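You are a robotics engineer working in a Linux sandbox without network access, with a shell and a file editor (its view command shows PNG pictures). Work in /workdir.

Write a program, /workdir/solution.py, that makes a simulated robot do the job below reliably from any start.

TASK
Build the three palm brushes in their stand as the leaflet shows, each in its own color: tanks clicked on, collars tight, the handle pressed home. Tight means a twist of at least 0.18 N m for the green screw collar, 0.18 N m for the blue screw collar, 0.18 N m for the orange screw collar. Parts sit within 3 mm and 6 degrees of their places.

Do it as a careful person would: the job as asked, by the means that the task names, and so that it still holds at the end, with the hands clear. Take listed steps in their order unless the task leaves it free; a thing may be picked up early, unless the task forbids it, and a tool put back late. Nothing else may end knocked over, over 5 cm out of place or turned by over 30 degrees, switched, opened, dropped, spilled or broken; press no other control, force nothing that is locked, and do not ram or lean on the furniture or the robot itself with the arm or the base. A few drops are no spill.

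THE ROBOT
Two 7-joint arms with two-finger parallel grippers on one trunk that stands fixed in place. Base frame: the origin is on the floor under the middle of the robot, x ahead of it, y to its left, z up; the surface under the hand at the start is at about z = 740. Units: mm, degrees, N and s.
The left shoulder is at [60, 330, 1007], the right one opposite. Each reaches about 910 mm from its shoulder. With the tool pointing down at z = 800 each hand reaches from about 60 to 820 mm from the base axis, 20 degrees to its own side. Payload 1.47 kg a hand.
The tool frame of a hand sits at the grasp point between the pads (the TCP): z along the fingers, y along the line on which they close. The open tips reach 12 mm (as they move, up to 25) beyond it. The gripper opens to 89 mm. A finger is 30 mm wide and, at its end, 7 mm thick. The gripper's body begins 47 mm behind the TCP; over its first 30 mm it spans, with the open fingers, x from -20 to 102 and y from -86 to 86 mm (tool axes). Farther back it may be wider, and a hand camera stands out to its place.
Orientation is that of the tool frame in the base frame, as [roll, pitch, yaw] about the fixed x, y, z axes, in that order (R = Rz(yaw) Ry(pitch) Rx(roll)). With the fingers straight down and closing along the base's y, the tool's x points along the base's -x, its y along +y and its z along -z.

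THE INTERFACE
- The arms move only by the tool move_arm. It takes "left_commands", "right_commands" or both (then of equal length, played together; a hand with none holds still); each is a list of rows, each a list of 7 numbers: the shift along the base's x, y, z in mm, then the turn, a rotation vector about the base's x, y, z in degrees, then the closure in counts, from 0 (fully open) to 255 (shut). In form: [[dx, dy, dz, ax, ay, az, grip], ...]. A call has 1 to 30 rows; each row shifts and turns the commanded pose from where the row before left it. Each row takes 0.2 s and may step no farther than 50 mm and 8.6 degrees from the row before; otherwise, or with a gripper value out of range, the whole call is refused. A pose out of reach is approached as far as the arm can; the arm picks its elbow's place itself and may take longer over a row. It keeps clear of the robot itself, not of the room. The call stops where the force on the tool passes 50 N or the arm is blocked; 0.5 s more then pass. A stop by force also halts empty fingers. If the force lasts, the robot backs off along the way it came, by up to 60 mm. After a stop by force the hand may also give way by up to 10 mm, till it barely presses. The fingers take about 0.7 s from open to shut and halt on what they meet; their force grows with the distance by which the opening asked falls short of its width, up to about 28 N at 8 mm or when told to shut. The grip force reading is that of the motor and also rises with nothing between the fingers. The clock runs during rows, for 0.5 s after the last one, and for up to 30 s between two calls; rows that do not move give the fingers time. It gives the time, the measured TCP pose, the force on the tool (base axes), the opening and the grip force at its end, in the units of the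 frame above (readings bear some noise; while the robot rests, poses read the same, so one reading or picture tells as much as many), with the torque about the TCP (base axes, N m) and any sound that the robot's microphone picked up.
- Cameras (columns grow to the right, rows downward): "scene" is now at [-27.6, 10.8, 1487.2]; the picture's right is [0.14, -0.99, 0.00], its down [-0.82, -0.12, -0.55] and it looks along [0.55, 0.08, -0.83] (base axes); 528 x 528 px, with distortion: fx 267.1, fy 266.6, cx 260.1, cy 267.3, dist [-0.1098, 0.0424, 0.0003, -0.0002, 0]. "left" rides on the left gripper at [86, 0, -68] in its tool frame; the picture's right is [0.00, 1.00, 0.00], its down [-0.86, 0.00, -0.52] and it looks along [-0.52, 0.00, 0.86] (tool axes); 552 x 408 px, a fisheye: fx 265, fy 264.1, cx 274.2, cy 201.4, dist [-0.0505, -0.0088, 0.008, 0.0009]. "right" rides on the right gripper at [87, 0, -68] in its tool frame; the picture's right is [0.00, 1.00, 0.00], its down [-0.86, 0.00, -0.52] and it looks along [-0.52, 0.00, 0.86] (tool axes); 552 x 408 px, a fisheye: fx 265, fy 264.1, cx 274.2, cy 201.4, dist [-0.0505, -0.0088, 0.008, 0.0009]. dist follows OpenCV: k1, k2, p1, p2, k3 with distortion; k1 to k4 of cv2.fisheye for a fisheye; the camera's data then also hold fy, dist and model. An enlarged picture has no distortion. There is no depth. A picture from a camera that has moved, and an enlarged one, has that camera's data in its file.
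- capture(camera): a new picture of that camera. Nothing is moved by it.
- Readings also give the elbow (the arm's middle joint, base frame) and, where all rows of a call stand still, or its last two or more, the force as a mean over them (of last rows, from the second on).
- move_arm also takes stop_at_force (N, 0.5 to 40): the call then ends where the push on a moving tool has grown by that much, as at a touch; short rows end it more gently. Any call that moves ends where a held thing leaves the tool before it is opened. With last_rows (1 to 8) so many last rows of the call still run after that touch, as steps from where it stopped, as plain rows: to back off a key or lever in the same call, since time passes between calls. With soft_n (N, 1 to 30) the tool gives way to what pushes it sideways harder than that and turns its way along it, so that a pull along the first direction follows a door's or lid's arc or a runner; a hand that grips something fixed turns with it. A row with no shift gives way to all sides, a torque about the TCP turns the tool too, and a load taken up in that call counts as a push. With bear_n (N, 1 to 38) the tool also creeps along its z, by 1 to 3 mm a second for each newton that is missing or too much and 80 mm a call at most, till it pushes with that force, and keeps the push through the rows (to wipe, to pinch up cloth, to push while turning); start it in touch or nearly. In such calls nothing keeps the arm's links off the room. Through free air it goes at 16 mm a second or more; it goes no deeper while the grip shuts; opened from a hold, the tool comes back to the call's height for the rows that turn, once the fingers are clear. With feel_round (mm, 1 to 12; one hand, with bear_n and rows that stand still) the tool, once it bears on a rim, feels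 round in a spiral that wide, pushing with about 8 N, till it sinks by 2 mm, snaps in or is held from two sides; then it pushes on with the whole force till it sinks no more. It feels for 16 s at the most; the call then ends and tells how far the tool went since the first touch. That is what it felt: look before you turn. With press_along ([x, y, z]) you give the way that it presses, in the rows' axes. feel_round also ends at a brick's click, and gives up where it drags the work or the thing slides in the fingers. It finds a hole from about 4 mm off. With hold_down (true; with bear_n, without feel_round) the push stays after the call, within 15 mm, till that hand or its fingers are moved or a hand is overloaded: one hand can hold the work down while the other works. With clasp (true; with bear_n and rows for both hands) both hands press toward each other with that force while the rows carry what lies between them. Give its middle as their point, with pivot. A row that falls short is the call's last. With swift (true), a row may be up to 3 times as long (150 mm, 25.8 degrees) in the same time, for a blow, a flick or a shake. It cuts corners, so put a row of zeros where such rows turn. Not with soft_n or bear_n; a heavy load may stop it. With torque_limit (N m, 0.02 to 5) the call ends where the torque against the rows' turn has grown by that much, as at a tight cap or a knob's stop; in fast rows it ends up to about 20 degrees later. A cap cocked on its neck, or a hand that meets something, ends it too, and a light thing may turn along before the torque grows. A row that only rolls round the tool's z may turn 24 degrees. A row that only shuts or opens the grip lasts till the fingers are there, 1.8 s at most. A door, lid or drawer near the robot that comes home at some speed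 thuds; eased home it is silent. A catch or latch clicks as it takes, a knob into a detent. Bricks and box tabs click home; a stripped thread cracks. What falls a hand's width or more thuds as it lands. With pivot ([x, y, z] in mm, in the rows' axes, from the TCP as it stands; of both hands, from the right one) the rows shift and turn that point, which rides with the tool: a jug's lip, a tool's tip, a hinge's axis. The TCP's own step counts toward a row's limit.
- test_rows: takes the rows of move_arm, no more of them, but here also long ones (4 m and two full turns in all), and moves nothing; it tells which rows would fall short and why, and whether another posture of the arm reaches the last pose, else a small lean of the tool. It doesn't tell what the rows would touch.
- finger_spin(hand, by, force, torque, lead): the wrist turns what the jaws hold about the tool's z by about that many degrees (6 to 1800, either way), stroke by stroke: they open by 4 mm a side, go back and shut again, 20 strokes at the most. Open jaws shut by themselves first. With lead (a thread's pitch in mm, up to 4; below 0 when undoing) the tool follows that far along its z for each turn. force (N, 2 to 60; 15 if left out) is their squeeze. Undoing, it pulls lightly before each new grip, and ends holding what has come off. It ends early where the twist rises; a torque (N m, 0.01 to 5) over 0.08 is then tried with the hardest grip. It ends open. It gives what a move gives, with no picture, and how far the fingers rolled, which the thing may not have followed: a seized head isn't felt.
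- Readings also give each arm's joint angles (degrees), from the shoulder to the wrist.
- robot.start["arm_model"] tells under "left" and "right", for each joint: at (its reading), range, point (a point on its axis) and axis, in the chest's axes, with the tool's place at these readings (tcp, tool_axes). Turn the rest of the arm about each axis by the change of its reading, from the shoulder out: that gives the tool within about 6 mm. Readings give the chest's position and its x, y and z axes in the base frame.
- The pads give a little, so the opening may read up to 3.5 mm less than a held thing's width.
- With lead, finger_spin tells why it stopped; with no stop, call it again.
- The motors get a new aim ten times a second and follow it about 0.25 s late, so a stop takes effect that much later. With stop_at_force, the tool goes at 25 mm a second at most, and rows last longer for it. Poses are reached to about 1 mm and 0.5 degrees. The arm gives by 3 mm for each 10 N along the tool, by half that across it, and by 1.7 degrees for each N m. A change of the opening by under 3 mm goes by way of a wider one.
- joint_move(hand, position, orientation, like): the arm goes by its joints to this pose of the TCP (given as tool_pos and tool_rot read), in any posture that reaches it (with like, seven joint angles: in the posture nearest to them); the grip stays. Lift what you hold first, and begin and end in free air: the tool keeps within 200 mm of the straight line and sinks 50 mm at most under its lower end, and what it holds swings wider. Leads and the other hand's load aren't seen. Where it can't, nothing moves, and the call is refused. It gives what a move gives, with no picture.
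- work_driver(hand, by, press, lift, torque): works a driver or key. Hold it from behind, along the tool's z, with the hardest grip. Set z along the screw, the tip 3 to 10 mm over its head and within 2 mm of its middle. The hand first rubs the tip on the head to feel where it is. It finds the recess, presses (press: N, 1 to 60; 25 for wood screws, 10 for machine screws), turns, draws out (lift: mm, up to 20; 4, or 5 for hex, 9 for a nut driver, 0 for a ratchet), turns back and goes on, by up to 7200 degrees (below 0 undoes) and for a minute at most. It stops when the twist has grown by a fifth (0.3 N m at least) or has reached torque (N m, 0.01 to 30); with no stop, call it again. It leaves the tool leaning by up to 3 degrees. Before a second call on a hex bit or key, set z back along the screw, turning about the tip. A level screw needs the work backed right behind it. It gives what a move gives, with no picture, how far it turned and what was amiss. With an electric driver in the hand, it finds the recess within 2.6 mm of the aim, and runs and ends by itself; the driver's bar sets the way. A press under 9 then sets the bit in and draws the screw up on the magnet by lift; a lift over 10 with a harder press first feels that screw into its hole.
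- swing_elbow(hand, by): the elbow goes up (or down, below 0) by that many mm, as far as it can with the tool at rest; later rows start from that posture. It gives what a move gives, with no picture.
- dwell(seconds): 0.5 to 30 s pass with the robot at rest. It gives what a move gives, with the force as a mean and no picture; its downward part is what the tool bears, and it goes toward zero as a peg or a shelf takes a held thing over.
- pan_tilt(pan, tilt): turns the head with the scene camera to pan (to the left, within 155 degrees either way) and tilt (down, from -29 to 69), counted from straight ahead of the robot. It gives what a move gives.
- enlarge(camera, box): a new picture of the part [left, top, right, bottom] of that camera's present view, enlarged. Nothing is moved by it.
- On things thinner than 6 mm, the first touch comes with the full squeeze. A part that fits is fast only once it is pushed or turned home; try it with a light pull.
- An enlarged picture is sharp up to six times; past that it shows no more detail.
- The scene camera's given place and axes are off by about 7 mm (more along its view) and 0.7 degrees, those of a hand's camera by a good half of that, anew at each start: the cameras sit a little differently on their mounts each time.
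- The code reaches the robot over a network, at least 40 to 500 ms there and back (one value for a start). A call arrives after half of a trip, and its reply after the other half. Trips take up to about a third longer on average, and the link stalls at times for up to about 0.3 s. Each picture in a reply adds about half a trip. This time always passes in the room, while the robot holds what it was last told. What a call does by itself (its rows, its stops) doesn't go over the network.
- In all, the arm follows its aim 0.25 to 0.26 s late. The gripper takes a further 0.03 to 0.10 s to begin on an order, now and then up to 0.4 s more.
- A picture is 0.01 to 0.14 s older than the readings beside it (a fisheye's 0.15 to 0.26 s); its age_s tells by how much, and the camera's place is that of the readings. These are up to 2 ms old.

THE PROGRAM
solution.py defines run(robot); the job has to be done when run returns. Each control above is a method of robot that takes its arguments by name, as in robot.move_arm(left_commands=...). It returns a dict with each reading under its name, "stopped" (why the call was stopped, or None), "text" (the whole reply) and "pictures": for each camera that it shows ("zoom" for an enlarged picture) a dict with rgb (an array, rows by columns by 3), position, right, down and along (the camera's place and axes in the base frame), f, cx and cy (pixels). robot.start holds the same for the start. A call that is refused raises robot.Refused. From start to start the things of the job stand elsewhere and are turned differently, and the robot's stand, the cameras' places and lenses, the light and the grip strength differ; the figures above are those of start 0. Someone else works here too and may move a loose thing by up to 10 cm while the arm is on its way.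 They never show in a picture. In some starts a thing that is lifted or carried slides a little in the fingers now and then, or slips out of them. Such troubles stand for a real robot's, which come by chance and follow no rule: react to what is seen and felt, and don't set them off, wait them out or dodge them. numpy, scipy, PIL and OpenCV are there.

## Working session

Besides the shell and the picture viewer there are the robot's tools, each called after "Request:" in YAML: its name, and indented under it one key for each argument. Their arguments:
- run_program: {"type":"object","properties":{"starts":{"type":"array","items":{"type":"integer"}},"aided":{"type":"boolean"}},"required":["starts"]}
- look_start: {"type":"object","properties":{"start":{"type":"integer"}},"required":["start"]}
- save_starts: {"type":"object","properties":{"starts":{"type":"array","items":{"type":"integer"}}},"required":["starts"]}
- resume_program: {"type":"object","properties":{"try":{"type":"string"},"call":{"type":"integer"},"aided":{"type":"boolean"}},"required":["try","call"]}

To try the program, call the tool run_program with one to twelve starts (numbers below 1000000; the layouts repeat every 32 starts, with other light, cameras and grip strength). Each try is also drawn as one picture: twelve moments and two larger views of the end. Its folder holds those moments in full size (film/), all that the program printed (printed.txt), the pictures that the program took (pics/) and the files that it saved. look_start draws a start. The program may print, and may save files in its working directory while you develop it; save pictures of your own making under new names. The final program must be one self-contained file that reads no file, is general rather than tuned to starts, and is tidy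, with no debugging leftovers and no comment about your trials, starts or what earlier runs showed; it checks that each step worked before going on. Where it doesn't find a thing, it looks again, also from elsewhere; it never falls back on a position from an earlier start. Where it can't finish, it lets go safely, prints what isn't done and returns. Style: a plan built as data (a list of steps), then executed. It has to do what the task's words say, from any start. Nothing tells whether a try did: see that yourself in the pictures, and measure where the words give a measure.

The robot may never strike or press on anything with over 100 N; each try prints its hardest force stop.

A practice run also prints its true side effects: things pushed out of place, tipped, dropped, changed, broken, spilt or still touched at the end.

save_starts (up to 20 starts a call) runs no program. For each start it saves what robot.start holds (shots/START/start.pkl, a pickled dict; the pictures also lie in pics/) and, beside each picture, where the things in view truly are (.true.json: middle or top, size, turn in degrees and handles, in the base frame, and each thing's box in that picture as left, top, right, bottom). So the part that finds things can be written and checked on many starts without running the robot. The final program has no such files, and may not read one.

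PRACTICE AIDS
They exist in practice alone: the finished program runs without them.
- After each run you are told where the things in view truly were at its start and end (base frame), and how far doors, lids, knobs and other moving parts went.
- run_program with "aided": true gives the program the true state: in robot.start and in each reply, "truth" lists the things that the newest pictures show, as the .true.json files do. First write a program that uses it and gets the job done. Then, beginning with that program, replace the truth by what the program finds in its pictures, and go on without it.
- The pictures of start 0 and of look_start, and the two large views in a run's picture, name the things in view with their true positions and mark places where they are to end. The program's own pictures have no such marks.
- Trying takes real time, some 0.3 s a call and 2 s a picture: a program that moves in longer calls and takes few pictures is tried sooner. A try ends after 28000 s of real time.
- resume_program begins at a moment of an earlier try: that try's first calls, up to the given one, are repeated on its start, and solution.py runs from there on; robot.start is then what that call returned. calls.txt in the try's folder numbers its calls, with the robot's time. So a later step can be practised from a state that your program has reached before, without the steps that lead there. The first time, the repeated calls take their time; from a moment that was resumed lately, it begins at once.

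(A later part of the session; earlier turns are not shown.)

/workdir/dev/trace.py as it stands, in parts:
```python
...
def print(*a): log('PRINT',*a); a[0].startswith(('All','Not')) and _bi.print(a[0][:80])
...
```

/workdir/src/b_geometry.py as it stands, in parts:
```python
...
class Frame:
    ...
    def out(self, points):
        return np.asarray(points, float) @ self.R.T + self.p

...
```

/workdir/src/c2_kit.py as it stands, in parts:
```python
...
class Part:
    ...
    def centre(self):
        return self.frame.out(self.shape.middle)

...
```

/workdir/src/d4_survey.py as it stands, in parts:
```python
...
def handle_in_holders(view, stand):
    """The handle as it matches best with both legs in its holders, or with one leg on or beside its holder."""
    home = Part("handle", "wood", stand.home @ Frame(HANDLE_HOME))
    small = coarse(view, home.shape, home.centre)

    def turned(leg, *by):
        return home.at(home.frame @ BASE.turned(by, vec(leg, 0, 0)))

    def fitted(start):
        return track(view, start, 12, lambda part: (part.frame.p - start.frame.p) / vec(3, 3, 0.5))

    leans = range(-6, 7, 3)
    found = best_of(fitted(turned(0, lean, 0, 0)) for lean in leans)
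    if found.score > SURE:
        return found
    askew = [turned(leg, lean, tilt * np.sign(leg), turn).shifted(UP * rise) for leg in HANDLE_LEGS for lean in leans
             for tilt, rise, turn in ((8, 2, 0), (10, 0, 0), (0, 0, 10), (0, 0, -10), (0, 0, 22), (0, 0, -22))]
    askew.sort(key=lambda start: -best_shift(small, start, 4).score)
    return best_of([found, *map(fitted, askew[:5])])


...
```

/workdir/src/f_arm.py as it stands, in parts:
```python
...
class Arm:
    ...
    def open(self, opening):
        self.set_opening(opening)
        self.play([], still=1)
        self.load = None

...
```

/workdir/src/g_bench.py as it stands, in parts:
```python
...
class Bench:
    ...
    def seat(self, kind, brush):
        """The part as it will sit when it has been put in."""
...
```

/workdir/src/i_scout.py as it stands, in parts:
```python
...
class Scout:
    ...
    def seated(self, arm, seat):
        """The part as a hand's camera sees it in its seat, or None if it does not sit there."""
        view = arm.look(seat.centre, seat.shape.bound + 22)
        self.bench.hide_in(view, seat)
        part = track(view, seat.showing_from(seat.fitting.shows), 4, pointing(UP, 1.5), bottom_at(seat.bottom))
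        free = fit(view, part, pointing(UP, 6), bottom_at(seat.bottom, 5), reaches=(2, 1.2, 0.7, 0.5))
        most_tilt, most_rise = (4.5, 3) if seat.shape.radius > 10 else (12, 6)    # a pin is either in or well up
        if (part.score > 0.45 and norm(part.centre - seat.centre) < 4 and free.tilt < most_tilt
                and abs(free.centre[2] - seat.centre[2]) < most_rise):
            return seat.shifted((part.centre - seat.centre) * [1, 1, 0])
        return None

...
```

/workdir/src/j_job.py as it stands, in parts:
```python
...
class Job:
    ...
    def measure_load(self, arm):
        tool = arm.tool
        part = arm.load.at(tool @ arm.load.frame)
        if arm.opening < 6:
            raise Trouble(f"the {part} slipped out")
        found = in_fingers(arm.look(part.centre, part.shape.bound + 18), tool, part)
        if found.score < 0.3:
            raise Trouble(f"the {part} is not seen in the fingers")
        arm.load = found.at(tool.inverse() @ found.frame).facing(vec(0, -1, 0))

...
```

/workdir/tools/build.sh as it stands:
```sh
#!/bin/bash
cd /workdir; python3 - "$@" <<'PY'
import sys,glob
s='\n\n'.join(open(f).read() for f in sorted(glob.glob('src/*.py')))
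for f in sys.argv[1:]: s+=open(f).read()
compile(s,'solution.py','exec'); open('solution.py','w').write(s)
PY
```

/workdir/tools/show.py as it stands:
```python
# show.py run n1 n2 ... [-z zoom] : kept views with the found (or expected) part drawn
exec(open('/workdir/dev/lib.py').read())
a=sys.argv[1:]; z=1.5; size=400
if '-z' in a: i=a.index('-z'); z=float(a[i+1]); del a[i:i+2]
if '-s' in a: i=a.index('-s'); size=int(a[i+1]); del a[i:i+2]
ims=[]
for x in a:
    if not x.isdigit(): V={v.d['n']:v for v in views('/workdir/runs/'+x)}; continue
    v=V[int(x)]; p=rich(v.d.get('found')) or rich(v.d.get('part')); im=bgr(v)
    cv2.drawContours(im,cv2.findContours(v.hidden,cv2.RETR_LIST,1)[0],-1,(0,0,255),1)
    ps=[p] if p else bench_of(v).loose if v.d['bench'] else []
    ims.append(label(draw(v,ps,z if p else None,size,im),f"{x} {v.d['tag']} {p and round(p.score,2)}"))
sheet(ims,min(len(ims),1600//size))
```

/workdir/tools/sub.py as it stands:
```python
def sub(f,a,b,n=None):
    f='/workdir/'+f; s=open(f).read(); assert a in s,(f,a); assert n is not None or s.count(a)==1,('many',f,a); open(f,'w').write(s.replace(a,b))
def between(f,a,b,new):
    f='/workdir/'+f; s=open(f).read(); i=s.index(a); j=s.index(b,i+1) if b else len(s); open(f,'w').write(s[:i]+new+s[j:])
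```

Request:
resume_program:
  try: "028_start100"
  call: 834

```text
start 100: the program ran to its end; ended at 1510 s after 62 calls; force stops 0; side effects: none; picture: runs/029_start100/film.png
truly, at the start (base frame, mm): green brush head middle [416.0, 291.0, 770.0], turned 38.0 degrees; soap valve middle [445.0, -115.0, 763.0], turned 53.0 degrees; soap plunger middle [472.0, -51.0, 772.0], turned -24.0 degrees; green push button middle [683.0, -20.0, 757.0], turned -114.0 degrees; blue brush head middle [666.0, 158.0, 770.0], turned 84.0 degrees; soap valve middle [340.0, 445.0, 751.0], turned 54.0 degrees; soap plunger middle [443.0, -4.0, 772.0], turned -136.0 degrees; blue push button middle [481.0, -185.0, 761.0], turned 122.0 degrees; orange brush head middle [708.0, 354.0, 758.0], turned -107.0 degrees; soap valve middle [603.0, 277.0, 763.0], turned -19.0 degrees; soap plunger middle [355.0, 215.0, 760.0], turned -2.0 degrees; orange push button middle [671.0, -204.0, 761.0], turned 17.0 degrees; green soap tank middle [483.0, 455.0, 776.0], turned 96.0 degrees; green screw collar middle [589.0, -80.0, 760.0], turned -90.0 degrees; blue soap tank middle [415.0, 206.0, 776.0], turned -88.0 degrees; blue screw collar middle [382.0, 47.0, 760.0], turned -70.0 degrees
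truly, at the end (base frame, mm): green brush head middle [559.0, 181.0, 780.0], turned -24.0 degrees; soap valve middle [559.0, 94.0, 793.0], turned 8.0 degrees; soap plunger middle [559.0, 8.0, 826.0], turned -67.0 degrees; green push button middle [559.0, 181.0, 849.0], turned 178.0 degrees; blue brush head middle [560.0, 95.0, 780.0], turned 7.0 degrees; soap valve middle [559.0, 9.0, 793.0], turned -50.0 degrees; soap plunger middle [559.0, 95.0, 826.0], turned 177.0 degrees; blue push button middle [559.0, 95.0, 849.0], turned 59.0 degrees; orange brush head middle [559.0, 9.0, 780.0], turned 167.0 degrees; soap valve middle [560.0, 181.0, 793.0], turned -88.0 degrees; soap plunger middle [559.0, 181.0, 826.0], turned -66.0 degrees; orange push button middle [559.0, 9.0, 849.0], turned -25.0 degrees; green soap tank middle [559.0, 181.0, 816.0], turned 4.0 degrees; green screw collar middle [559.0, 181.0, 838.0], turned 49.0 degrees; blue soap tank middle [560.0, 95.0, 816.0], turned -166.0 degrees; blue screw collar middle [560.0, 95.0, 838.0], turned 21.0 degrees
All three brushes are built and the handle is home.
```

```bash
cd /workdir; cut -c1-190 runs/029_start100/out.txt; python3 tools/show.py 029_start100 $(grep -E " held | examine | seated " runs/029_start100/out.txt | sed -E 's/^#([0-9]+).*/\1/' | head -8) -s 400 -z 1.3
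```

```text
#834 1350s/1215 STEP put in the handle cpu 1
#840 1355s/1276  found 1 missing []
#843 1393s/1322  found 1 missing []
#843 1393s/1322  survey wood handle 0.88 [531.8 -185.8 756.8] t87.3
#846 1421s/1341  examine right wood handle 0.78 [532.2 -185.9 755.9] t87.6 moved 1.04 0.46
#853 1436s/1352  grip right lean 3 skew 90 cost 10 w 18.2 f 28.2
#856 1440s/1361  held wood handle 0.70 [521.2 -259.0 860.5] t0.6 slid [-1.1  0.2 -2.8] [-0.4 -0.   0.2]
#859 1446s/1370  held wood handle 0.71 [521.5 -255.8 860.8] t0.2 slid [ 0.2 -0.2  0.3] [-0.1 -0.  -0.1]
#864 1458s/1383  insert  True [0.6 0.6 0.6] F [-0.7  0.3 -0.4] lean 90
#869 1464s/1396  examine right wood handle 0.83 [520.3 -254.6 816.7] t0.6 moved 0.41 0.61
#875 1476s/1405  grip right lean 16 skew 15 cost 30 w 16.0 f 27.7
#878 1480s/1412  held wood handle 0.40 [611.2 94.6 871.1] t0.3 slid [ 0.1 -0.2  0.1] [ 0.1  0.4 -0. ]
#885 1494s/1428    ! ['heard: snap']
#885 1494s/1428  insert  True [ 0.3 -0.4  0.1] F [-3.7 -2.2  4.1] lean 16
#888 1498s/1435  seated True wood handle 0.74 [611.4 94.9 827.1] t0.1 off [ 0.2 -0.3  0.1] free -1.12 0.9
#888 1498s/1435 STEP check the handle cpu 95
#891 1502s/1439  stand 0.63 [559.1  94.5 752. ] 0.15 using [559.1  94.5   0. ] home [558.2  95.2  -0. ]
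#894 1505s/1441  seated True wood handle 0.75 [611.8 94.9 827.1] t0.2 off [-0.5  0.5  0.1] free -0.51 0.22
#896 1510s/1445 PRINT All three brushes are built and the handle is home.
```

View /workdir/tmp/m.png

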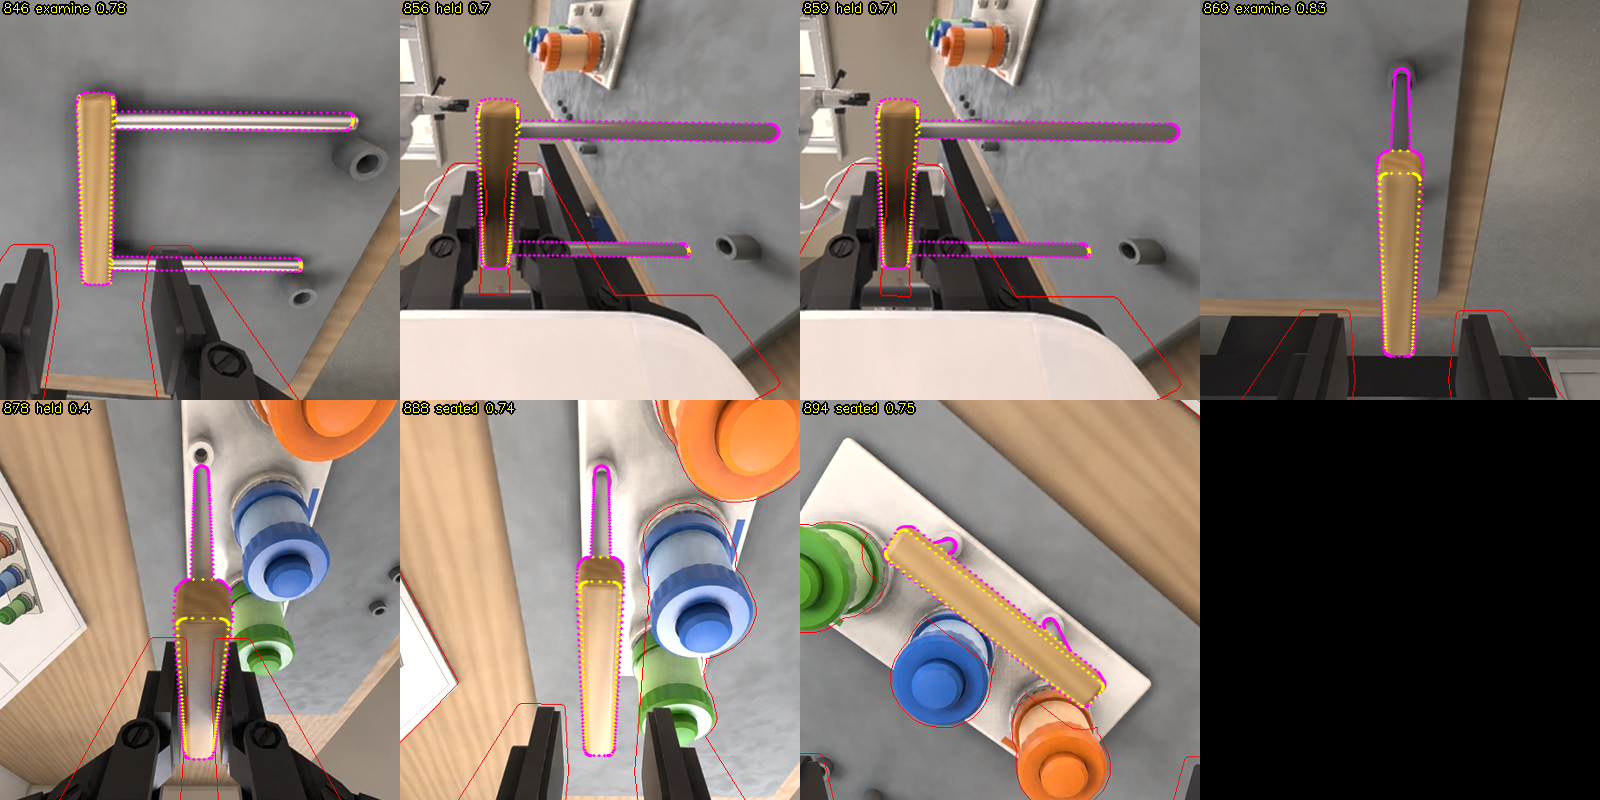

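```bash
cd /workdir; cat > tools/margins.py <<'EOF'
import sys,glob,re,collections,numpy as np
S=collections.defaultdict(list)
for pre in sys.argv[1:]:
  for d in sorted(glob.glob(f'/workdir/runs/{pre}*/out.txt')):
    for l in open(d):
        m=re.match(r'#(\d+) \S+  (held|seated True|seated False|examine) (?:left |right )?(\w+) (\w+) ([\d.]+) ',l)
        if m: S[m[2],m[4]].append((float(m[5]),d.split('/')[-2].replace('_start','/')+'#'+m[1]+m[3][0]))
for k in sorted(S):
    a=sorted(S[k]); print(*k,len(a),'med',np.median([x for x,_ in a]).round(2),' '.join(f'{x}:{w}' for x,w in (a[::-1] if 'False' in k[0] else a)[:3]))
EOF
python3 tools/margins.py 022 025 026 028 029
```

```text
examine button 141 med 0.9 0.56:026/70#1843b 0.57:026/70#2014b 0.57:026/70#2032b
examine collar 71 med 0.93 0.69:022/13#522o 0.8:026/65#559o 0.84:026/73#882b
examine handle 21 med 0.81 0.49:028/100#748w 0.65:025/12#620w 0.71:028/105#703w
examine head 78 med 0.89 0.57:028/105#86g 0.59:022/3#88g 0.8:025/12#126o
examine plunger 75 med 0.92 0.56:026/66#835w 0.6:026/66#818w 0.7:025/14#277w
examine tank 92 med 0.9 0.66:022/10#332b 0.7:028/99#323g 0.71:022/3#216g
examine valve 120 med 0.94 0.81:026/66#322r 0.82:026/68#223r 0.84:026/66#406r
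held button 76 med 0.49 0.37:022/13#461o 0.39:025/41#375o 0.4:025/11#531g
held collar 86 med 0.66 0.44:028/105#429o 0.51:028/105#383g 0.53:022/5#460b
held handle 29 med 0.65 0.4:025/6#674w 0.4:029/100#878w 0.52:028/100#773w
held head 78 med 0.69 0.62:025/41#130o 0.65:025/41#109b 0.65:025/6#106g
held plunger 93 med 0.61 0.46:022/13#379w 0.48:022/13#337w 0.48:026/68#368w
held tank 83 med 0.59 0.46:026/73#693b 0.47:022/5#297o 0.49:022/0#263b
held valve 121 med 0.65 0.44:025/6#178r 0.51:025/41#201r 0.52:028/96#230r
seated False button 147 med 0.16 0.21:026/68#413g 0.21:026/65#433g 0.2:026/68#864g
seated False collar 15 med 0.12 0.14:026/70#3033g 0.12:026/70#3027g 0.12:026/70#2918g
seated False handle 24 med 0.03 0.05:028/100#933w 0.05:028/100#834w 0.05:028/100#708w
seated False head 12 med 0.17 0.23:026/65#129b 0.21:026/73#132b 0.19:026/73#129b
seated False plunger 97 med 0.07 0.44:025/33#337w 0.16:026/70#477w 0.1:026/71#997w
seated False tank 25 med 0.18 0.65:026/71#1296o 0.62:026/71#846o 0.58:026/71#872o
seated False valve 63 med 0.05 0.44:026/66#400r 0.31:026/66#389r 0.14:026/66#392r
seated True button 70 med 0.84 0.74:025/6#391g 0.76:022/5#415b 0.8:022/10#485g
seated True collar 225 med 0.69 0.51:028/105#418b 0.61:025/33#558o 0.62:022/11#674g
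seated True handle 34 med 0.76 0.48:025/33#716w 0.49:022/10#831w 0.53:028/101#717w
seated True head 92 med 0.87 0.76:026/73#242g 0.82:025/41#140o 0.83:022/13#108g
seated True plunger 118 med 0.85 0.7:026/71#393w 0.72:026/70#512w 0.73:022/10#465w
seated True tank 103 med 0.83 0.64:022/0#274b 0.65:025/33#259b 0.67:026/71#430o
seated True valve 78 med 0.92 0.79:025/14#193r 0.81:028/100#199r 0.82:026/68#311r
```

```bash
cd /workdir && python3 tools/show.py 025_start33 716 022_start10 831 028_start105 418 429 86 022_start13 461 022_start3 88 026_start71 846 -s 400 -z 1.3; grep -E "^#(418|429|86|9[0-9]) " runs/028_start105/out.txt | cut -c1-180; grep -E "^#(84[0-9]|85[0-9]) " runs/026_start71/out.txt | cut -c1-180
```

```text
#86 99s/142  examine left green head 0.57 [686.3 46.1 765.8] t22.5 (err 0.3 0.1 -1.2 t25) moved 0.51 3.3
#91 109s/148  grip left lean 7 skew 30 cost 43 w 54.7 f 26.0
#94 112s/152  held green head 0.80 [557.7 80.4 819.1] t2.8 (err -0.3 0.4 -0.9 t4) slid [0.1 0.5 0.6] [-1.  -2.6 -0.6]
#98 118s/157  insert  True [ 0.9  0.2 -0.3] F [-0.1 -0.6  2.3] lean 33
#418 537s/547  seated True blue collar 0.51 [557.2 -6.9 844.0] t2.2 (err -0.8 -2.9 -3.0 t8) off [-0.1 -2.3  1. ] free 2.18 3.05
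#418 537s/547 STEP put in the collar of the orange brush cpu 73
#429 552s/560  held orange collar 0.44 [557.4 -92.2 879.8] t0.3 slid [ 0.1 -0.1  0.2] [ 0.   0.6 -0. ]
#843 1188s/1169  askew False False
#846 1192s/1172  seated False orange tank 0.62 [459.5 -89.3 817.8] t4.8 off [1.7 1.8 1.8] free 2.66 4.92
#849 1195s/1174  seated True orange tank 0.83 [458.2 -91.3 816.2] t0.5 off [ 0.4 -0.2  0.2] free 0.04 0.6
#849 1195s/1174 PRINT put in the plunger of the orange brush: the white plunger was not found
#854 1202s/1179  stand 0.83 [458.3  -4.8 752. ] 0.11 using [458.   -4.7  -0. ] home [458.   -4.7   0. ]
#857 1205s/1181  seated False white plunger 0.07 [461.4 -89.3 826.1] t1.2 (err 2.4 -84.3 0.1 t0) off [3.2 2.  0.1] free 7.71 4.81
```

View /workdir/tmp/m.png

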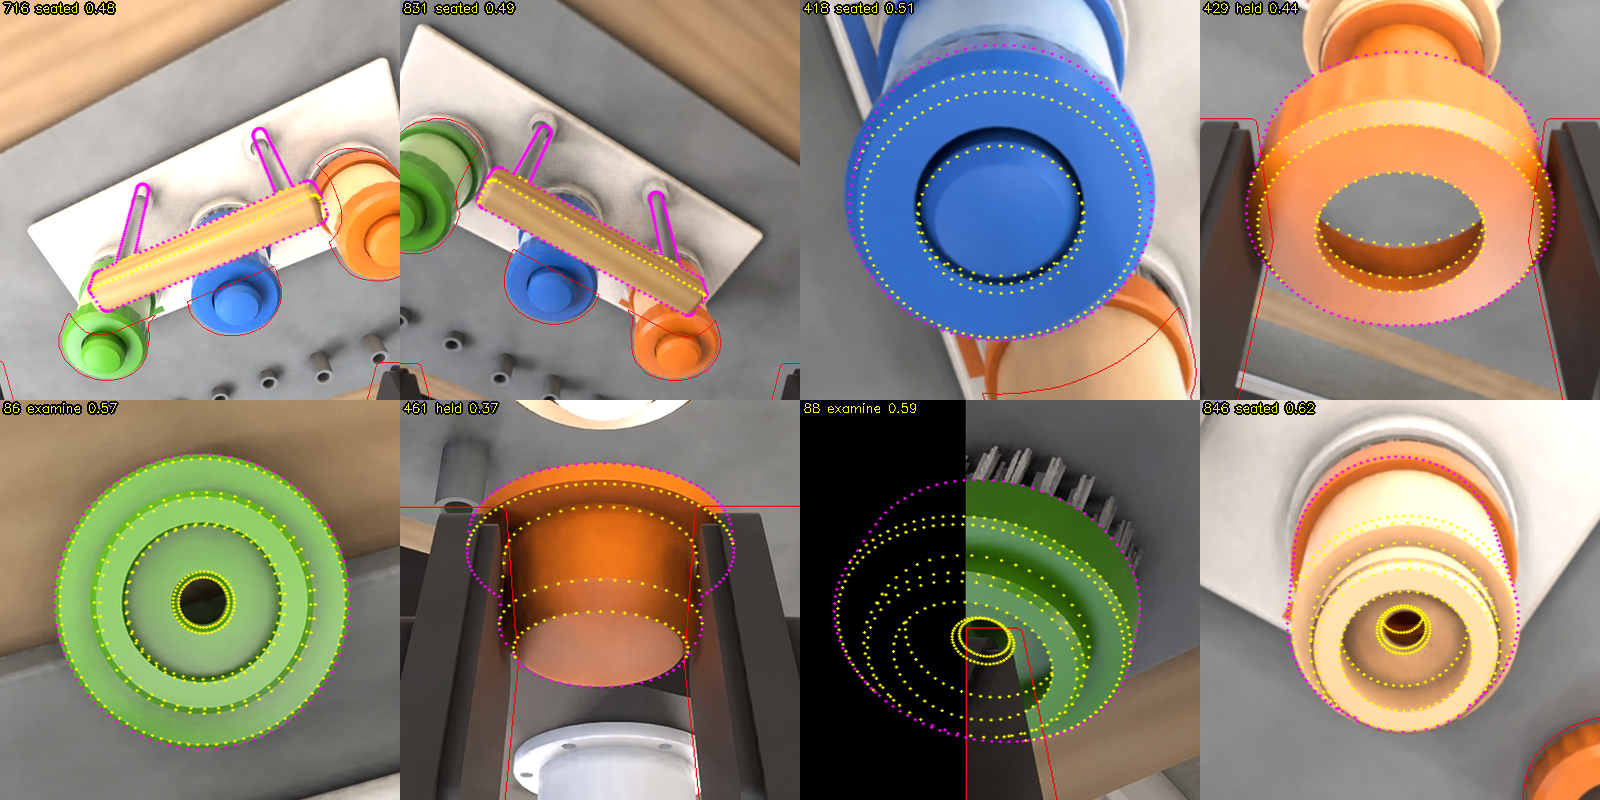

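```bash
cd /workdir && python3 - <<'EOF'
exec(open('tools/sub.py').read())
sub('src/i_scout.py','''        if (part.score > 0.45 and norm(part.centre - seat.centre) < 4 and free.tilt < most_tilt
                and abs(free.centre[2] - seat.centre[2]) < most_rise):''','''        if (part.score > (0.45 if seat.shape.round else 0.3) and norm(part.centre - seat.centre) < 4
                and free.tilt < most_tilt and abs(free.centre[2] - seat.centre[2]) < most_rise):''')
sub('src/j_job.py','if found.score < 0.3:','if found.score < 0.25:')
EOF
echo "028_start100 630" > dev/resume.txt; tools/build.sh dev/hook.py dev/trace.py; grep -E "^#(40[0-9]|41[0-9]) " runs/028_start105/out.txt | cut -c1-160;  awk '/STEP screw down the blue/{f=1} /STEP screw down the orange/{f=0} f' runs/028_start105/out.txt | cut -c1-230
```

```text
#401 517s/524  grip right lean 3 skew 0 cost 18 w 50.8 f 25.4
#404 522s/530  held blue collar 0.72 [557.5 -6.0 879.2] t1.2 (err 0.5 -1.0 -1.8 t1) slid [-2.4  0.1  2.6] [-0.6 -1.4 -0. ]
#407 524s/533  held blue collar 0.70 [557.2 -4.0 881.5] t0.2 (err 0.2 -1.0 -1.5 t2) slid [-0.1  0.4 -0.1] [-0.1 -0.1 -0. ]
#415 534s/543  insert  True [0.7 0.1 2.1] F [-0.3 -2.4  8.1] lean 2
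#418 537s/547  seated True blue collar 0.51 [557.2 -6.9 844.0] t2.2 (err -0.8 -2.9 -3.0 t8) off [-0.1 -2.3  1. ] free 2.18 3.05
#418 537s/547 STEP put in the collar of the orange brush cpu 73
#457 599s/620 STEP screw down the blue collar cpu 75
#467 619s/644  roll -305.0 [556.8  -6.6 855.1] [-1.  -0.2  3. ] 0.03 [ 57.9  33.6 -30.7  94.7  20.2  57.  137.6] [(816.0, 37.0, 1), (843.0, -11.0, 1)]
#473 631s/666  roll -292.9 [557.3  -7.1 855.7] [-0.7 -0.8  4. ] 0.0 [ 54.3  32.6 -26.   94.5  16.3  56.7 138. ] [(816.0, 33.0, 0), (840.0, 56.0, 0)]
#477 636s/673  seated True blue collar 0.65 [556.9 -6.6 838.6] t1.2 (err -1.1 -0.6 -1.4 t0) off [-0.3  0.3  0.6] free 2.05 0.05
```

Request:
resume_program:
  try: "028_start100"
  call: 630

```text
start 100: the program ran to its end; ended at 1101 s after 36 calls; force stops 0; side effects: none; picture: runs/030_start100/film.png
truly, at the start (base frame, mm): green brush head middle [416.0, 291.0, 770.0], turned 38.0 degrees; soap valve middle [445.0, -115.0, 763.0], turned 53.0 degrees; soap plunger middle [472.0, -51.0, 772.0], turned -24.0 degrees; green push button middle [683.0, -20.0, 757.0], turned -114.0 degrees; blue brush head middle [666.0, 158.0, 770.0], turned 84.0 degrees; soap valve middle [340.0, 445.0, 751.0], turned 54.0 degrees; soap plunger middle [443.0, -4.0, 772.0], turned -136.0 degrees; blue push button middle [481.0, -185.0, 761.0], turned 122.0 degrees; orange brush head middle [708.0, 354.0, 758.0], turned -107.0 degrees; soap valve middle [603.0, 277.0, 763.0], turned -19.0 degrees; soap plunger middle [355.0, 215.0, 760.0], turned -2.0 degrees; orange push button middle [671.0, -204.0, 761.0], turned 17.0 degrees; green soap tank middle [483.0, 455.0, 776.0], turned 96.0 degrees; green screw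 collar middle [589.0, -80.0, 760.0], turned -90.0 degrees; blue soap tank middle [415.0, 206.0, 776.0], turned -88.0 degrees; blue screw collar middle [382.0, 47.0, 760.0], turned -70.0 degrees
truly, at the end (base frame, mm): green brush head middle [559.0, 181.0, 780.0], turned -24.0 degrees; soap valve middle [559.0, 94.0, 793.0], turned 8.0 degrees; soap plunger middle [559.0, 8.0, 826.0], turned -67.0 degrees; green push button middle [559.0, 181.0, 849.0], turned 178.0 degrees; blue brush head middle [560.0, 95.0, 780.0], turned 7.0 degrees; soap valve middle [559.0, 9.0, 793.0], turned -50.0 degrees; soap plunger middle [559.0, 95.0, 826.0], turned 177.0 degrees; blue push button middle [559.0, 95.0, 849.0], turned 59.0 degrees; orange brush head middle [559.0, 9.0, 780.0], turned 167.0 degrees; soap valve middle [560.0, 181.0, 793.0], turned -88.0 degrees; soap plunger middle [559.0, 181.0, 826.0], turned -66.0 degrees; orange push button middle [559.0, 9.0, 849.0], turned -25.0 degrees; green soap tank middle [559.0, 181.0, 816.0], turned 4.0 degrees; green screw collar middle [559.0, 181.0, 838.0], turned 49.0 degrees; blue soap tank middle [560.0, 95.0, 816.0], turned -166.0 degrees; blue screw collar middle [560.0, 95.0, 838.0], turned 21.0 degrees
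All three brushes are built and the handle is home.
```

```bash
cd /workdir; cut -c1-190 runs/030_start100/out.txt
```

```text
#630 1038s/1160 STEP put in the handle cpu 1
#636 1043s/1174  survey wood handle 0.66 [512.3 -252.2 824.2] t8.6
#639 1052s/1182  examine right wood handle 0.66 [507.9 -251.8 823.4] t10.6 moved 4.45 2.01
#645 1066s/1196  grip right lean 7 skew 15 cost 27 w 16.0 f 28.0
#648 1071s/1206  held wood handle 0.46 [610.8 92.0 868.9] t1.9 slid [ 1.8 -0.1 -2.1] [ 0.  -1.7  0. ]
#651 1075s/1213  held wood handle 0.46 [610.7 94.0 868.3] t0.4 slid [ 0.3 -0.1  0.2] [ 0.  0. -0.]
#655 1084s/1226    ! ['heard: snap']
#655 1084s/1226  insert  True [ 0.2  0.4 -0.8] F [-0.2 -0.6  3.7] lean 13
#658 1088s/1233  seated True wood handle 0.85 [611.2 95.3 827.0] t0.1 off [-0.   0.2  0. ] free -0.92 0.72
#658 1088s/1234 STEP check the handle cpu 12
#661 1093s/1237  stand 0.62 [558.9  94.7 752. ] 0.14 using [558.9  94.7   0. ] home [558.2  95.2  -0. ]
#664 1096s/1241  seated True wood handle 0.77 [611.5 95.1 827.1] t0.2 off [-0.4  0.1  0.1] free -0.52 0.23
#666 1101s/1245 PRINT All three brushes are built and the handle is home.
```

```bash
cd /workdir && python3 - <<'EOF'
exec(open('tools/sub.py').read())
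sub('src/d4_survey.py','askew[:5]','askew[:8]')
EOF
timeout 300 python3 -u dev/mock.py 43 | tail -2; tools/build.sh dev/hook.py dev/trace.py; rm -rf tmp/src_bak6; cp -r src tmp/src_bak6; (nohup bash -c 'for i in $(seq 1 100); do echo $(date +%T) $(free -m | awk "/Mem/{print \$3}") $(ps -eo rss,comm | sort -rn | head -3 | awk "{print int(\$1/1024)}"); sleep 30; done' > tmp/mem.txt 2>&1 &)
```

```text
All three brushes are built and the handle is home.
43 [558.  -43.4   0. ] clock 885 picks 26 jm 7 cpu 66
```

Request:
run_program:
  starts: [104,106,107,109,111,97,98,102]
  aided: true

```text
start 104: the program ran to its end; ended at 1266 s after 792 calls; force stops 0; side effects: none; picture: runs/031_start104/film.png
truly, at the start (base frame, mm): green brush head middle [541.0, 179.0, 770.0], turned 16.0 degrees; soap valve middle [640.0, 245.0, 763.0], turned -28.0 degrees; soap plunger middle [472.0, 157.0, 772.0], turned 32.0 degrees; green push button middle [683.0, -190.0, 757.0], turned -105.0 degrees; blue brush head middle [535.0, 297.0, 770.0], turned -107.0 degrees; soap valve middle [457.0, 233.0, 763.0], turned -156.0 degrees; soap plunger middle [389.0, -232.0, 772.0], turned -162.0 degrees; blue push button middle [487.0, -296.0, 761.0], turned -57.0 degrees; orange brush head middle [654.0, 346.0, 770.0], turned 79.0 degrees; soap valve middle [335.0, 227.0, 751.0], turned 1.0 degrees; soap plunger middle [796.0, -246.0, 749.0], turned 96.0 degrees; orange push button middle [659.0, -338.0, 761.0], turned -79.0 degrees; green soap tank middle [434.0, 357.0, 776.0], turned 117.0 degrees; green screw collar middle [584.0, -196.0, 760.0], turned -2.0 degrees; blue soap tank middle [387.0, 282.0, 776.0], turned 167.0 degrees; blue screw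 collar middle [683.0, -123.0, 757.0], turned -106.0 degrees
truly, at the end (base frame, mm): green brush head middle [559.0, 82.0, 780.0], turned -44.0 degrees; soap valve middle [559.0, -6.0, 793.0], turned -99.0 degrees; soap plunger middle [559.0, 82.0, 826.0], turned -43.0 degrees; green push button middle [559.0, 82.0, 849.0], turned -109.0 degrees; blue brush head middle [559.0, -6.0, 780.0], turned 166.0 degrees; soap valve middle [559.0, 82.0, 793.0], turned 124.0 degrees; soap plunger middle [559.0, -6.0, 826.0], turned 154.0 degrees; blue push button middle [559.0, -5.0, 849.0], turned -102.0 degrees; orange brush head middle [559.0, -92.0, 780.0], turned -28.0 degrees; soap valve middle [559.0, -92.0, 793.0], turned -109.0 degrees; soap plunger middle [558.0, -92.0, 826.0], turned -168.0 degrees; orange push button middle [559.0, -91.0, 849.0], turned -114.0 degrees; green soap tank middle [559.0, 82.0, 816.0], turned 27.0 degrees; green screw collar middle [559.0, 82.0, 838.0], turned 123.0 degrees; blue soap tank middle [559.0, -6.0, 816.0], turned 93.0 degrees; blue screw collar middle [559.0, -6.0, 838.0], turned 10.0 degrees
All three brushes are built and the handle is home.

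start 106: the program ran to its end; ended at 1423 s after 842 calls; force stops 0; side effects: none; picture: runs/031_start106/film.png
truly, at the start (base frame, mm): green brush head middle [369.0, -30.0, 770.0], turned 101.0 degrees; soap valve middle [312.0, 183.0, 763.0], turned -111.0 degrees; soap plunger middle [314.0, -238.0, 772.0], turned 138.0 degrees; green push button middle [369.0, -129.0, 761.0], turned -135.0 degrees; blue brush head middle [347.0, 238.0, 770.0], turned -82.0 degrees; soap valve middle [320.0, 303.0, 763.0], turned -78.0 degrees; soap plunger middle [246.0, -283.0, 760.0], turned 46.0 degrees; blue push button middle [250.0, -224.0, 755.0], turned -147.0 degrees; orange brush head middle [523.0, 129.0, 770.0], turned -160.0 degrees; soap valve middle [300.0, -292.0, 763.0], turned -88.0 degrees; soap plunger middle [258.0, 103.0, 760.0], turned -72.0 degrees; orange push button middle [258.0, -92.0, 758.0], turned 66.0 degrees; green soap tank middle [603.0, 276.0, 769.0], turned 18.0 degrees; green screw collar middle [304.0, -367.0, 760.0], turned -140.0 degrees; blue soap tank middle [463.0, 419.0, 764.0], turned -34.0 degrees; blue screw collar middle [488.0, -256.0, 760.0], turned -98.0 degrees
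truly, at the end (base frame, mm): green brush head middle [459.0, 31.0, 780.0], turned 9.0 degrees; soap valve middle [460.0, 31.0, 793.0], turned 139.0 degrees; soap plunger middle [459.0, -54.0, 826.0], turned 73.0 degrees; green push button middle [459.0, 31.0, 849.0], turned 58.0 degrees; blue brush head middle [459.0, -55.0, 780.0], turned 171.0 degrees; soap valve middle [460.0, -142.0, 793.0], turned 148.0 degrees; soap plunger middle [461.0, -142.0, 826.0], turned 118.0 degrees; blue push button middle [459.0, -54.0, 849.0], turned 117.0 degrees; orange brush head middle [460.0, -142.0, 780.0], turned 82.0 degrees; soap valve middle [459.0, -55.0, 793.0], turned -150.0 degrees; soap plunger middle [459.0, 31.0, 826.0], turned -136.0 degrees; orange push button middle [460.0, -142.0, 849.0], turned -92.0 degrees; green soap tank middle [459.0, 31.0, 816.0], turned -109.0 degrees; green screw collar middle [459.0, 31.0, 838.0], turned -22.0 degrees; blue soap tank middle [459.0, -55.0, 816.0], turned -22.0 degrees; blue screw collar middle [459.0, -55.0, 838.0], turned 11.0 degrees
All three brushes are built and the handle is home.

start 107: the program ran to its end; ended at 1345 s after 925 calls; force stops 0; side effects: none; picture: runs/031_start107/film.png
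truly, at the start (base frame, mm): green brush head middle [566.0, 113.0, 770.0], turned -91.0 degrees; soap valve middle [321.0, 377.0, 763.0], turned -170.0 degrees; soap plunger middle [279.0, -166.0, 772.0], turned 31.0 degrees; green push button middle [253.0, -230.0, 756.0], turned -33.0 degrees; blue brush head middle [374.0, 0.0, 770.0], turned -95.0 degrees; soap valve middle [589.0, 24.0, 747.0], turned 89.0 degrees; soap plunger middle [392.0, -246.0, 772.0], turned 59.0 degrees; blue push button middle [571.0, -331.0, 761.0], turned 15.0 degrees; orange brush head middle [279.0, 190.0, 770.0], turned 93.0 degrees; soap valve middle [283.0, -15.0, 763.0], turned -68.0 degrees; soap plunger middle [581.0, -147.0, 760.0], turned -88.0 degrees; orange push button middle [566.0, -63.0, 761.0], turned 112.0 degrees; green soap tank middle [384.0, 367.0, 776.0], turned -47.0 degrees; green screw collar middle [258.0, -114.0, 758.0], turned 92.0 degrees; blue soap tank middle [494.0, 475.0, 764.0], turned -65.0 degrees; blue screw collar middle [390.0, -188.0, 760.0], turned -75.0 degrees
truly, at the end (base frame, mm): green brush head middle [458.0, 82.0, 780.0], turned -173.0 degrees; soap valve middle [459.0, -4.0, 793.0], turned 66.0 degrees; green push button middle [458.0, 82.0, 849.0], turned -86.0 degrees; blue brush head middle [459.0, -4.0, 780.0], turned -168.0 degrees; soap valve middle [459.0, -90.0, 793.0], turned 26.0 degrees; blue push button middle [459.0, -4.0, 849.0], turned 0.0 degrees; orange brush head middle [459.0, -91.0, 780.0], turned -4.0 degrees; soap valve middle [458.0, 82.0, 793.0], turned -132.0 degrees; soap plunger middle [458.0, 82.0, 826.0], turned -145.0 degrees; orange push button middle [458.0, -91.0, 849.0], turned 29.0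 degrees; green soap tank middle [458.0, 82.0, 816.0], turned -158.0 degrees; green screw collar middle [458.0, 82.0, 838.0], turned 163.0 degrees; blue soap tank middle [459.0, -4.0, 816.0], turned 104.0 degrees; blue screw collar middle [459.0, -4.0, 838.0], turned 50.0 degrees; orange soap tank middle [459.0, -91.0, 816.0], turned 56.0 degrees; orange screw collar middle [459.0, -91.0, 838.0], turned -109.0 degrees
All three brushes are built and the handle is home.

start 109: the program ran to its end; ended at 1261 s after 892 calls; force stops 0; side effects: none; picture: runs/031_start109/film.png
truly, at the start (base frame, mm): green brush head middle [306.0, 300.0, 770.0], turned 73.0 degrees; soap valve middle [249.0, 62.0, 747.0], turned 90.0 degrees; soap plunger middle [273.0, -1.0, 772.0], turned 35.0 degrees; green push button middle [452.0, -261.0, 761.0], turned 76.0 degrees; blue brush head middle [360.0, 379.0, 770.0], turned -13.0 degrees; soap valve middle [462.0, 181.0, 763.0], turned 55.0 degrees; soap plunger middle [516.0, 154.0, 772.0], turned 100.0 degrees; blue push button middle [394.0, -194.0, 761.0], turned -37.0 degrees; orange brush head middle [363.0, 83.0, 770.0], turned 4.0 degrees; soap valve middle [370.0, -134.0, 763.0], turned -76.0 degrees; soap plunger middle [595.0, -15.0, 752.0], turned -73.0 degrees; orange push button middle [288.0, -280.0, 761.0], turned 125.0 degrees; green soap tank middle [528.0, 256.0, 776.0], turned 11.0 degrees; green screw collar middle [574.0, -202.0, 760.0], turned -5.0 degrees; blue soap tank middle [493.0, 368.0, 776.0], turned 34.0 degrees; blue screw collar middle [598.0, -339.0, 754.0], turned 5.0 degrees
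truly, at the end (base frame, mm): green brush head middle [458.0, 81.0, 780.0], turned -39.0 degrees; soap valve middle [459.0, -89.0, 793.0], turned 131.0 degrees; soap plunger middle [458.0, -3.0, 826.0], turned -18.0 degrees; green push button middle [458.0, 81.0, 849.0], turned 11.0 degrees; blue brush head middle [458.0, -3.0, 780.0], turned -123.0 degrees; soap valve middle [458.0, 81.0, 793.0], turned -43.0 degrees; soap plunger middle [458.0, 81.0, 826.0], turned 0.0 degrees; blue push button middle [459.0, -3.0, 849.0], turned -89.0 degrees; orange brush head middle [459.0, -89.0, 780.0], turned -124.0 degrees; soap valve middle [459.0, -3.0, 793.0], turned -129.0 degrees; soap plunger middle [460.0, -89.0, 826.0], turned -134.0 degrees; orange push button middle [459.0, -90.0, 849.0], turned 51.0 degrees; green soap tank middle [458.0, 81.0, 816.0], turned -90.0 degrees; green screw collar middle [458.0, 81.0, 838.0], turned 110.0 degrees; blue soap tank middle [458.0, -3.0, 816.0], turned -77.0 degrees; blue screw collar middle [458.0, -3.0, 838.0], turned 152.0 degrees
All three brushes are built and the handle is home.

start 111: the program ran to its end; ended at 1062 s after 683 calls; force stops 0; side effects: none; picture: runs/031_start111/film.png
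truly, at the start (base frame, mm): green brush head middle [425.0, 363.0, 770.0], turned 89.0 degrees; soap valve middle [485.0, 81.0, 763.0], turned 29.0 degrees; soap plunger middle [448.0, -238.0, 772.0], turned -95.0 degrees; green push button middle [403.0, -326.0, 761.0], turned 94.0 degrees; blue brush head middle [567.0, 172.0, 770.0], turned 17.0 degrees; soap valve middle [465.0, 244.0, 763.0], turned 70.0 degrees; soap plunger middle [653.0, -154.0, 772.0], turned -115.0 degrees; blue push button middle [694.0, -30.0, 749.0], turned 87.0 degrees; orange brush head middle [391.0, 184.0, 770.0], turned 154.0 degrees; soap valve middle [501.0, -278.0, 763.0], turned 136.0 degrees; soap plunger middle [348.0, 27.0, 760.0], turned -57.0 degrees; orange push button middle [386.0, -168.0, 761.0], turned 86.0 degrees; green soap tank middle [543.0, 355.0, 776.0], turned -176.0 degrees; green screw collar middle [709.0, -302.0, 748.0], turned -47.0 degrees; blue soap tank middle [585.0, 279.0, 776.0], turned 122.0 degrees; blue screw collar middle [370.0, -261.0, 760.0], turned 91.0 degrees
truly, at the end (base frame, mm): green brush head middle [560.0, 81.0, 780.0], turned 4.0 degrees; soap valve middle [559.0, 81.0, 793.0], turned -25.0 degrees; soap plunger middle [560.0, -91.0, 826.0], turned -138.0 degrees; green push button middle [559.0, 81.0, 849.0], turned 131.0 degrees; blue brush head middle [560.0, -5.0, 780.0], turned -55.0 degrees; soap valve middle [560.0, -5.0, 793.0], turned -5.0 degrees; soap plunger middle [560.0, -5.0, 826.0], turned -161.0 degrees; blue push button middle [560.0, -6.0, 849.0], turned 57.0 degrees; orange brush head middle [560.0, -91.0, 780.0], turned 79.0 degrees; soap valve middle [560.0, -90.0, 793.0], turned 93.0 degrees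; soap plunger middle [559.0, 82.0, 826.0], turned -92.0 degrees; orange push button middle [560.0, -90.0, 849.0], turned 25.0 degrees; green soap tank middle [560.0, 81.0, 816.0], turned 102.0 degrees; green screw collar middle [560.0, 81.0, 838.0], turned 116.0 degrees; blue soap tank middle [560.0, -5.0, 816.0], turned 35.0 degrees; blue screw collar middle [560.0, -5.0, 838.0], turned -142.0 degrees
All three brushes are built and the handle is home.

start 97: the program ran to its end; ended at 922 s after 643 calls; force stops 0; side effects: none; picture: runs/031_start97/film.png
truly, at the start (base frame, mm): green brush head middle [294.0, 151.0, 764.0], turned 137.0 degrees; soap valve middle [296.0, 354.0, 751.0], turned 79.0 degrees; soap plunger middle [306.0, 261.0, 760.0], turned -53.0 degrees; green push button middle [411.0, 125.0, 761.0], turned -123.0 degrees; blue brush head middle [568.0, 377.0, 770.0], turned 88.0 degrees; soap valve middle [605.0, -43.0, 763.0], turned 25.0 degrees; soap plunger middle [429.0, 230.0, 772.0], turned 164.0 degrees; blue push button middle [633.0, 44.0, 757.0], turned -116.0 degrees; orange brush head middle [333.0, 474.0, 770.0], turned -65.0 degrees; soap valve middle [636.0, 209.0, 751.0], turned 140.0 degrees; soap plunger middle [538.0, -188.0, 772.0], turned 7.0 degrees; orange push button middle [442.0, -186.0, 761.0], turned -89.0 degrees; green soap tank middle [659.0, 350.0, 764.0], turned -90.0 degrees; green screw collar middle [632.0, -193.0, 758.0], turned 50.0 degrees; blue soap tank middle [550.0, 294.0, 776.0], turned -40.0 degrees; blue screw collar middle [335.0, -242.0, 760.0], turned 8.0 degrees
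truly, at the end (base frame, mm): green brush head middle [510.0, 182.0, 780.0], turned 29.0 degrees; soap valve middle [509.0, 8.0, 793.0], turned -29.0 degrees; soap plunger middle [510.0, 95.0, 826.0], turned -132.0 degrees; green push button middle [510.0, 182.0, 849.0], turned 141.0 degrees; blue brush head middle [509.0, 95.0, 780.0], turned -20.0 degrees; soap valve middle [510.0, 95.0, 793.0], turned -43.0 degrees; soap plunger middle [510.0, 181.0, 826.0], turned 85.0 degrees; blue push button middle [509.0, 95.0, 849.0], turned -174.0 degrees; orange brush head middle [508.0, 8.0, 780.0], turned 172.0 degrees; soap valve middle [510.0, 181.0, 793.0], turned 59.0 degrees; soap plunger middle [508.0, 8.0, 826.0], turned -42.0 degrees; orange push button middle [509.0, 8.0, 849.0], turned -139.0 degrees; green soap tank middle [510.0, 182.0, 816.0], turned 176.0 degrees; green screw collar middle [510.0, 182.0, 838.0], turned -164.0 degrees; blue soap tank middle [509.0, 95.0, 816.0], turned -138.0 degrees; blue screw collar middle [509.0, 95.0, 838.0], turned 138.0 degrees
All three brushes are built and the handle is home.

start 98: the program ran to its end; ended at 901 s after 648 calls; force stops 0; side effects: none; picture: runs/031_start98/film.png
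truly, at the start (base frame, mm): green brush head middle [687.0, 363.0, 766.0], turned -76.0 degrees; soap valve middle [390.0, 142.0, 763.0], turned -15.0 degrees; soap plunger middle [461.0, 296.0, 772.0], turned 173.0 degrees; green push button middle [481.0, -297.0, 761.0], turned 12.0 degrees; blue brush head middle [449.0, 369.0, 770.0], turned -139.0 degrees; soap valve middle [536.0, -155.0, 763.0], turned -95.0 degrees; soap plunger middle [421.0, -352.0, 772.0], turned -177.0 degrees; blue push button middle [386.0, -51.0, 761.0], turned -11.0 degrees; orange brush head middle [470.0, 221.0, 770.0], turned 49.0 degrees; soap valve middle [385.0, 72.0, 763.0], turned -166.0 degrees; soap plunger middle [562.0, -187.0, 772.0], turned -94.0 degrees; orange push button middle [611.0, -244.0, 761.0], turned 14.0 degrees; green soap tank middle [576.0, 304.0, 776.0], turned -144.0 degrees; green screw collar middle [680.0, 14.0, 759.0], turned 81.0 degrees; blue soap tank middle [569.0, 378.0, 776.0], turned 109.0 degrees; blue screw collar middle [684.0, -185.0, 757.0], turned 161.0 degrees
truly, at the end (base frame, mm): green brush head middle [559.0, 82.0, 780.0], turned -161.0 degrees; soap valve middle [560.0, -91.0, 793.0], turned -93.0 degrees; soap plunger middle [559.0, 81.0, 826.0], turned 85.0 degrees; green push button middle [559.0, 82.0, 849.0], turned 28.0 degrees; blue brush head middle [559.0, -5.0, 780.0], turned 136.0 degrees; soap valve middle [559.0, -6.0, 793.0], turned -147.0 degrees; blue push button middle [559.0, -5.0, 849.0], turned -36.0 degrees; orange brush head middle [559.0, -90.0, 780.0], turned -40.0 degrees; soap valve middle [559.0, 82.0, 793.0], turned 144.0 degrees; soap plunger middle [559.0, -5.0, 826.0], turned -133.0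 degrees; orange push button middle [560.0, -91.0, 849.0], turned -31.0 degrees; green soap tank middle [559.0, 82.0, 816.0], turned 175.0 degrees; green screw collar middle [559.0, 82.0, 838.0], turned -155.0 degrees; blue soap tank middle [559.0, -5.0, 816.0], turned 25.0 degrees; blue screw collar middle [559.0, -5.0, 838.0], turned -54.0 degrees; orange soap tank middle [559.0, -90.0, 816.0], turned -105.0 degrees
All three brushes are built and the handle is home.

start 102: the program ran to its end; ended at 1214 s after 698 calls; force stops 0; side effects: none; picture: runs/031_start102/film.png
truly, at the start (base frame, mm): green brush head middle [570.0, 245.0, 770.0], turned -90.0 degrees; soap valve middle [470.0, 390.0, 763.0], turned 131.0 degrees; soap plunger middle [538.0, 89.0, 772.0], turned -141.0 degrees; green push button middle [671.0, -321.0, 761.0], turned 33.0 degrees; blue brush head middle [502.0, -33.0, 770.0], turned 135.0 degrees; soap valve middle [394.0, 275.0, 751.0], turned -103.0 degrees; soap plunger middle [617.0, -266.0, 772.0], turned 156.0 degrees; blue push button middle [534.0, -135.0, 761.0], turned -33.0 degrees; orange brush head middle [715.0, 299.0, 770.0], turned -73.0 degrees; soap valve middle [724.0, -40.0, 763.0], turned -29.0 degrees; soap plunger middle [416.0, -41.0, 772.0], turned 47.0 degrees; orange push button middle [426.0, -322.0, 761.0], turned -100.0 degrees; green soap tank middle [424.0, 168.0, 776.0], turned -70.0 degrees; green screw collar middle [723.0, 113.0, 760.0], turned -155.0 degrees; blue soap tank middle [394.0, 395.0, 770.0], turned 62.0 degrees; blue screw collar middle [757.0, -270.0, 748.0], turned 159.0 degrees
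truly, at the end (base frame, mm): green brush head middle [609.0, 131.0, 780.0], turned -160.0 degrees; soap valve middle [609.0, -41.0, 793.0], turned -49.0 degrees; soap plunger middle [609.0, 131.0, 826.0], turned 179.0 degrees; green push button middle [609.0, 131.0, 849.0], turned 172.0 degrees; blue brush head middle [608.0, 44.0, 780.0], turned 82.0 degrees; soap valve middle [608.0, 44.0, 793.0], turned 175.0 degrees; soap plunger middle [608.0, -41.0, 826.0], turned 127.0 degrees; blue push button middle [608.0, 44.0, 849.0], turned -88.0 degrees; orange brush head middle [609.0, -41.0, 780.0], turned -160.0 degrees; soap valve middle [609.0, 130.0, 793.0], turned -68.0 degrees; soap plunger middle [608.0, 44.0, 826.0], turned 9.0 degrees; orange push button middle [609.0, -41.0, 849.0], turned -149.0 degrees; green soap tank middle [609.0, 131.0, 816.0], turned -124.0 degrees; green screw collar middle [609.0, 131.0, 838.0], turned -39.0 degrees; blue soap tank middle [608.0, 44.0, 816.0], turned -110.0 degrees; blue screw collar middle [608.0, 44.0, 838.0], turned -56.0 degrees
All three brushes are built and the handle is home.
```

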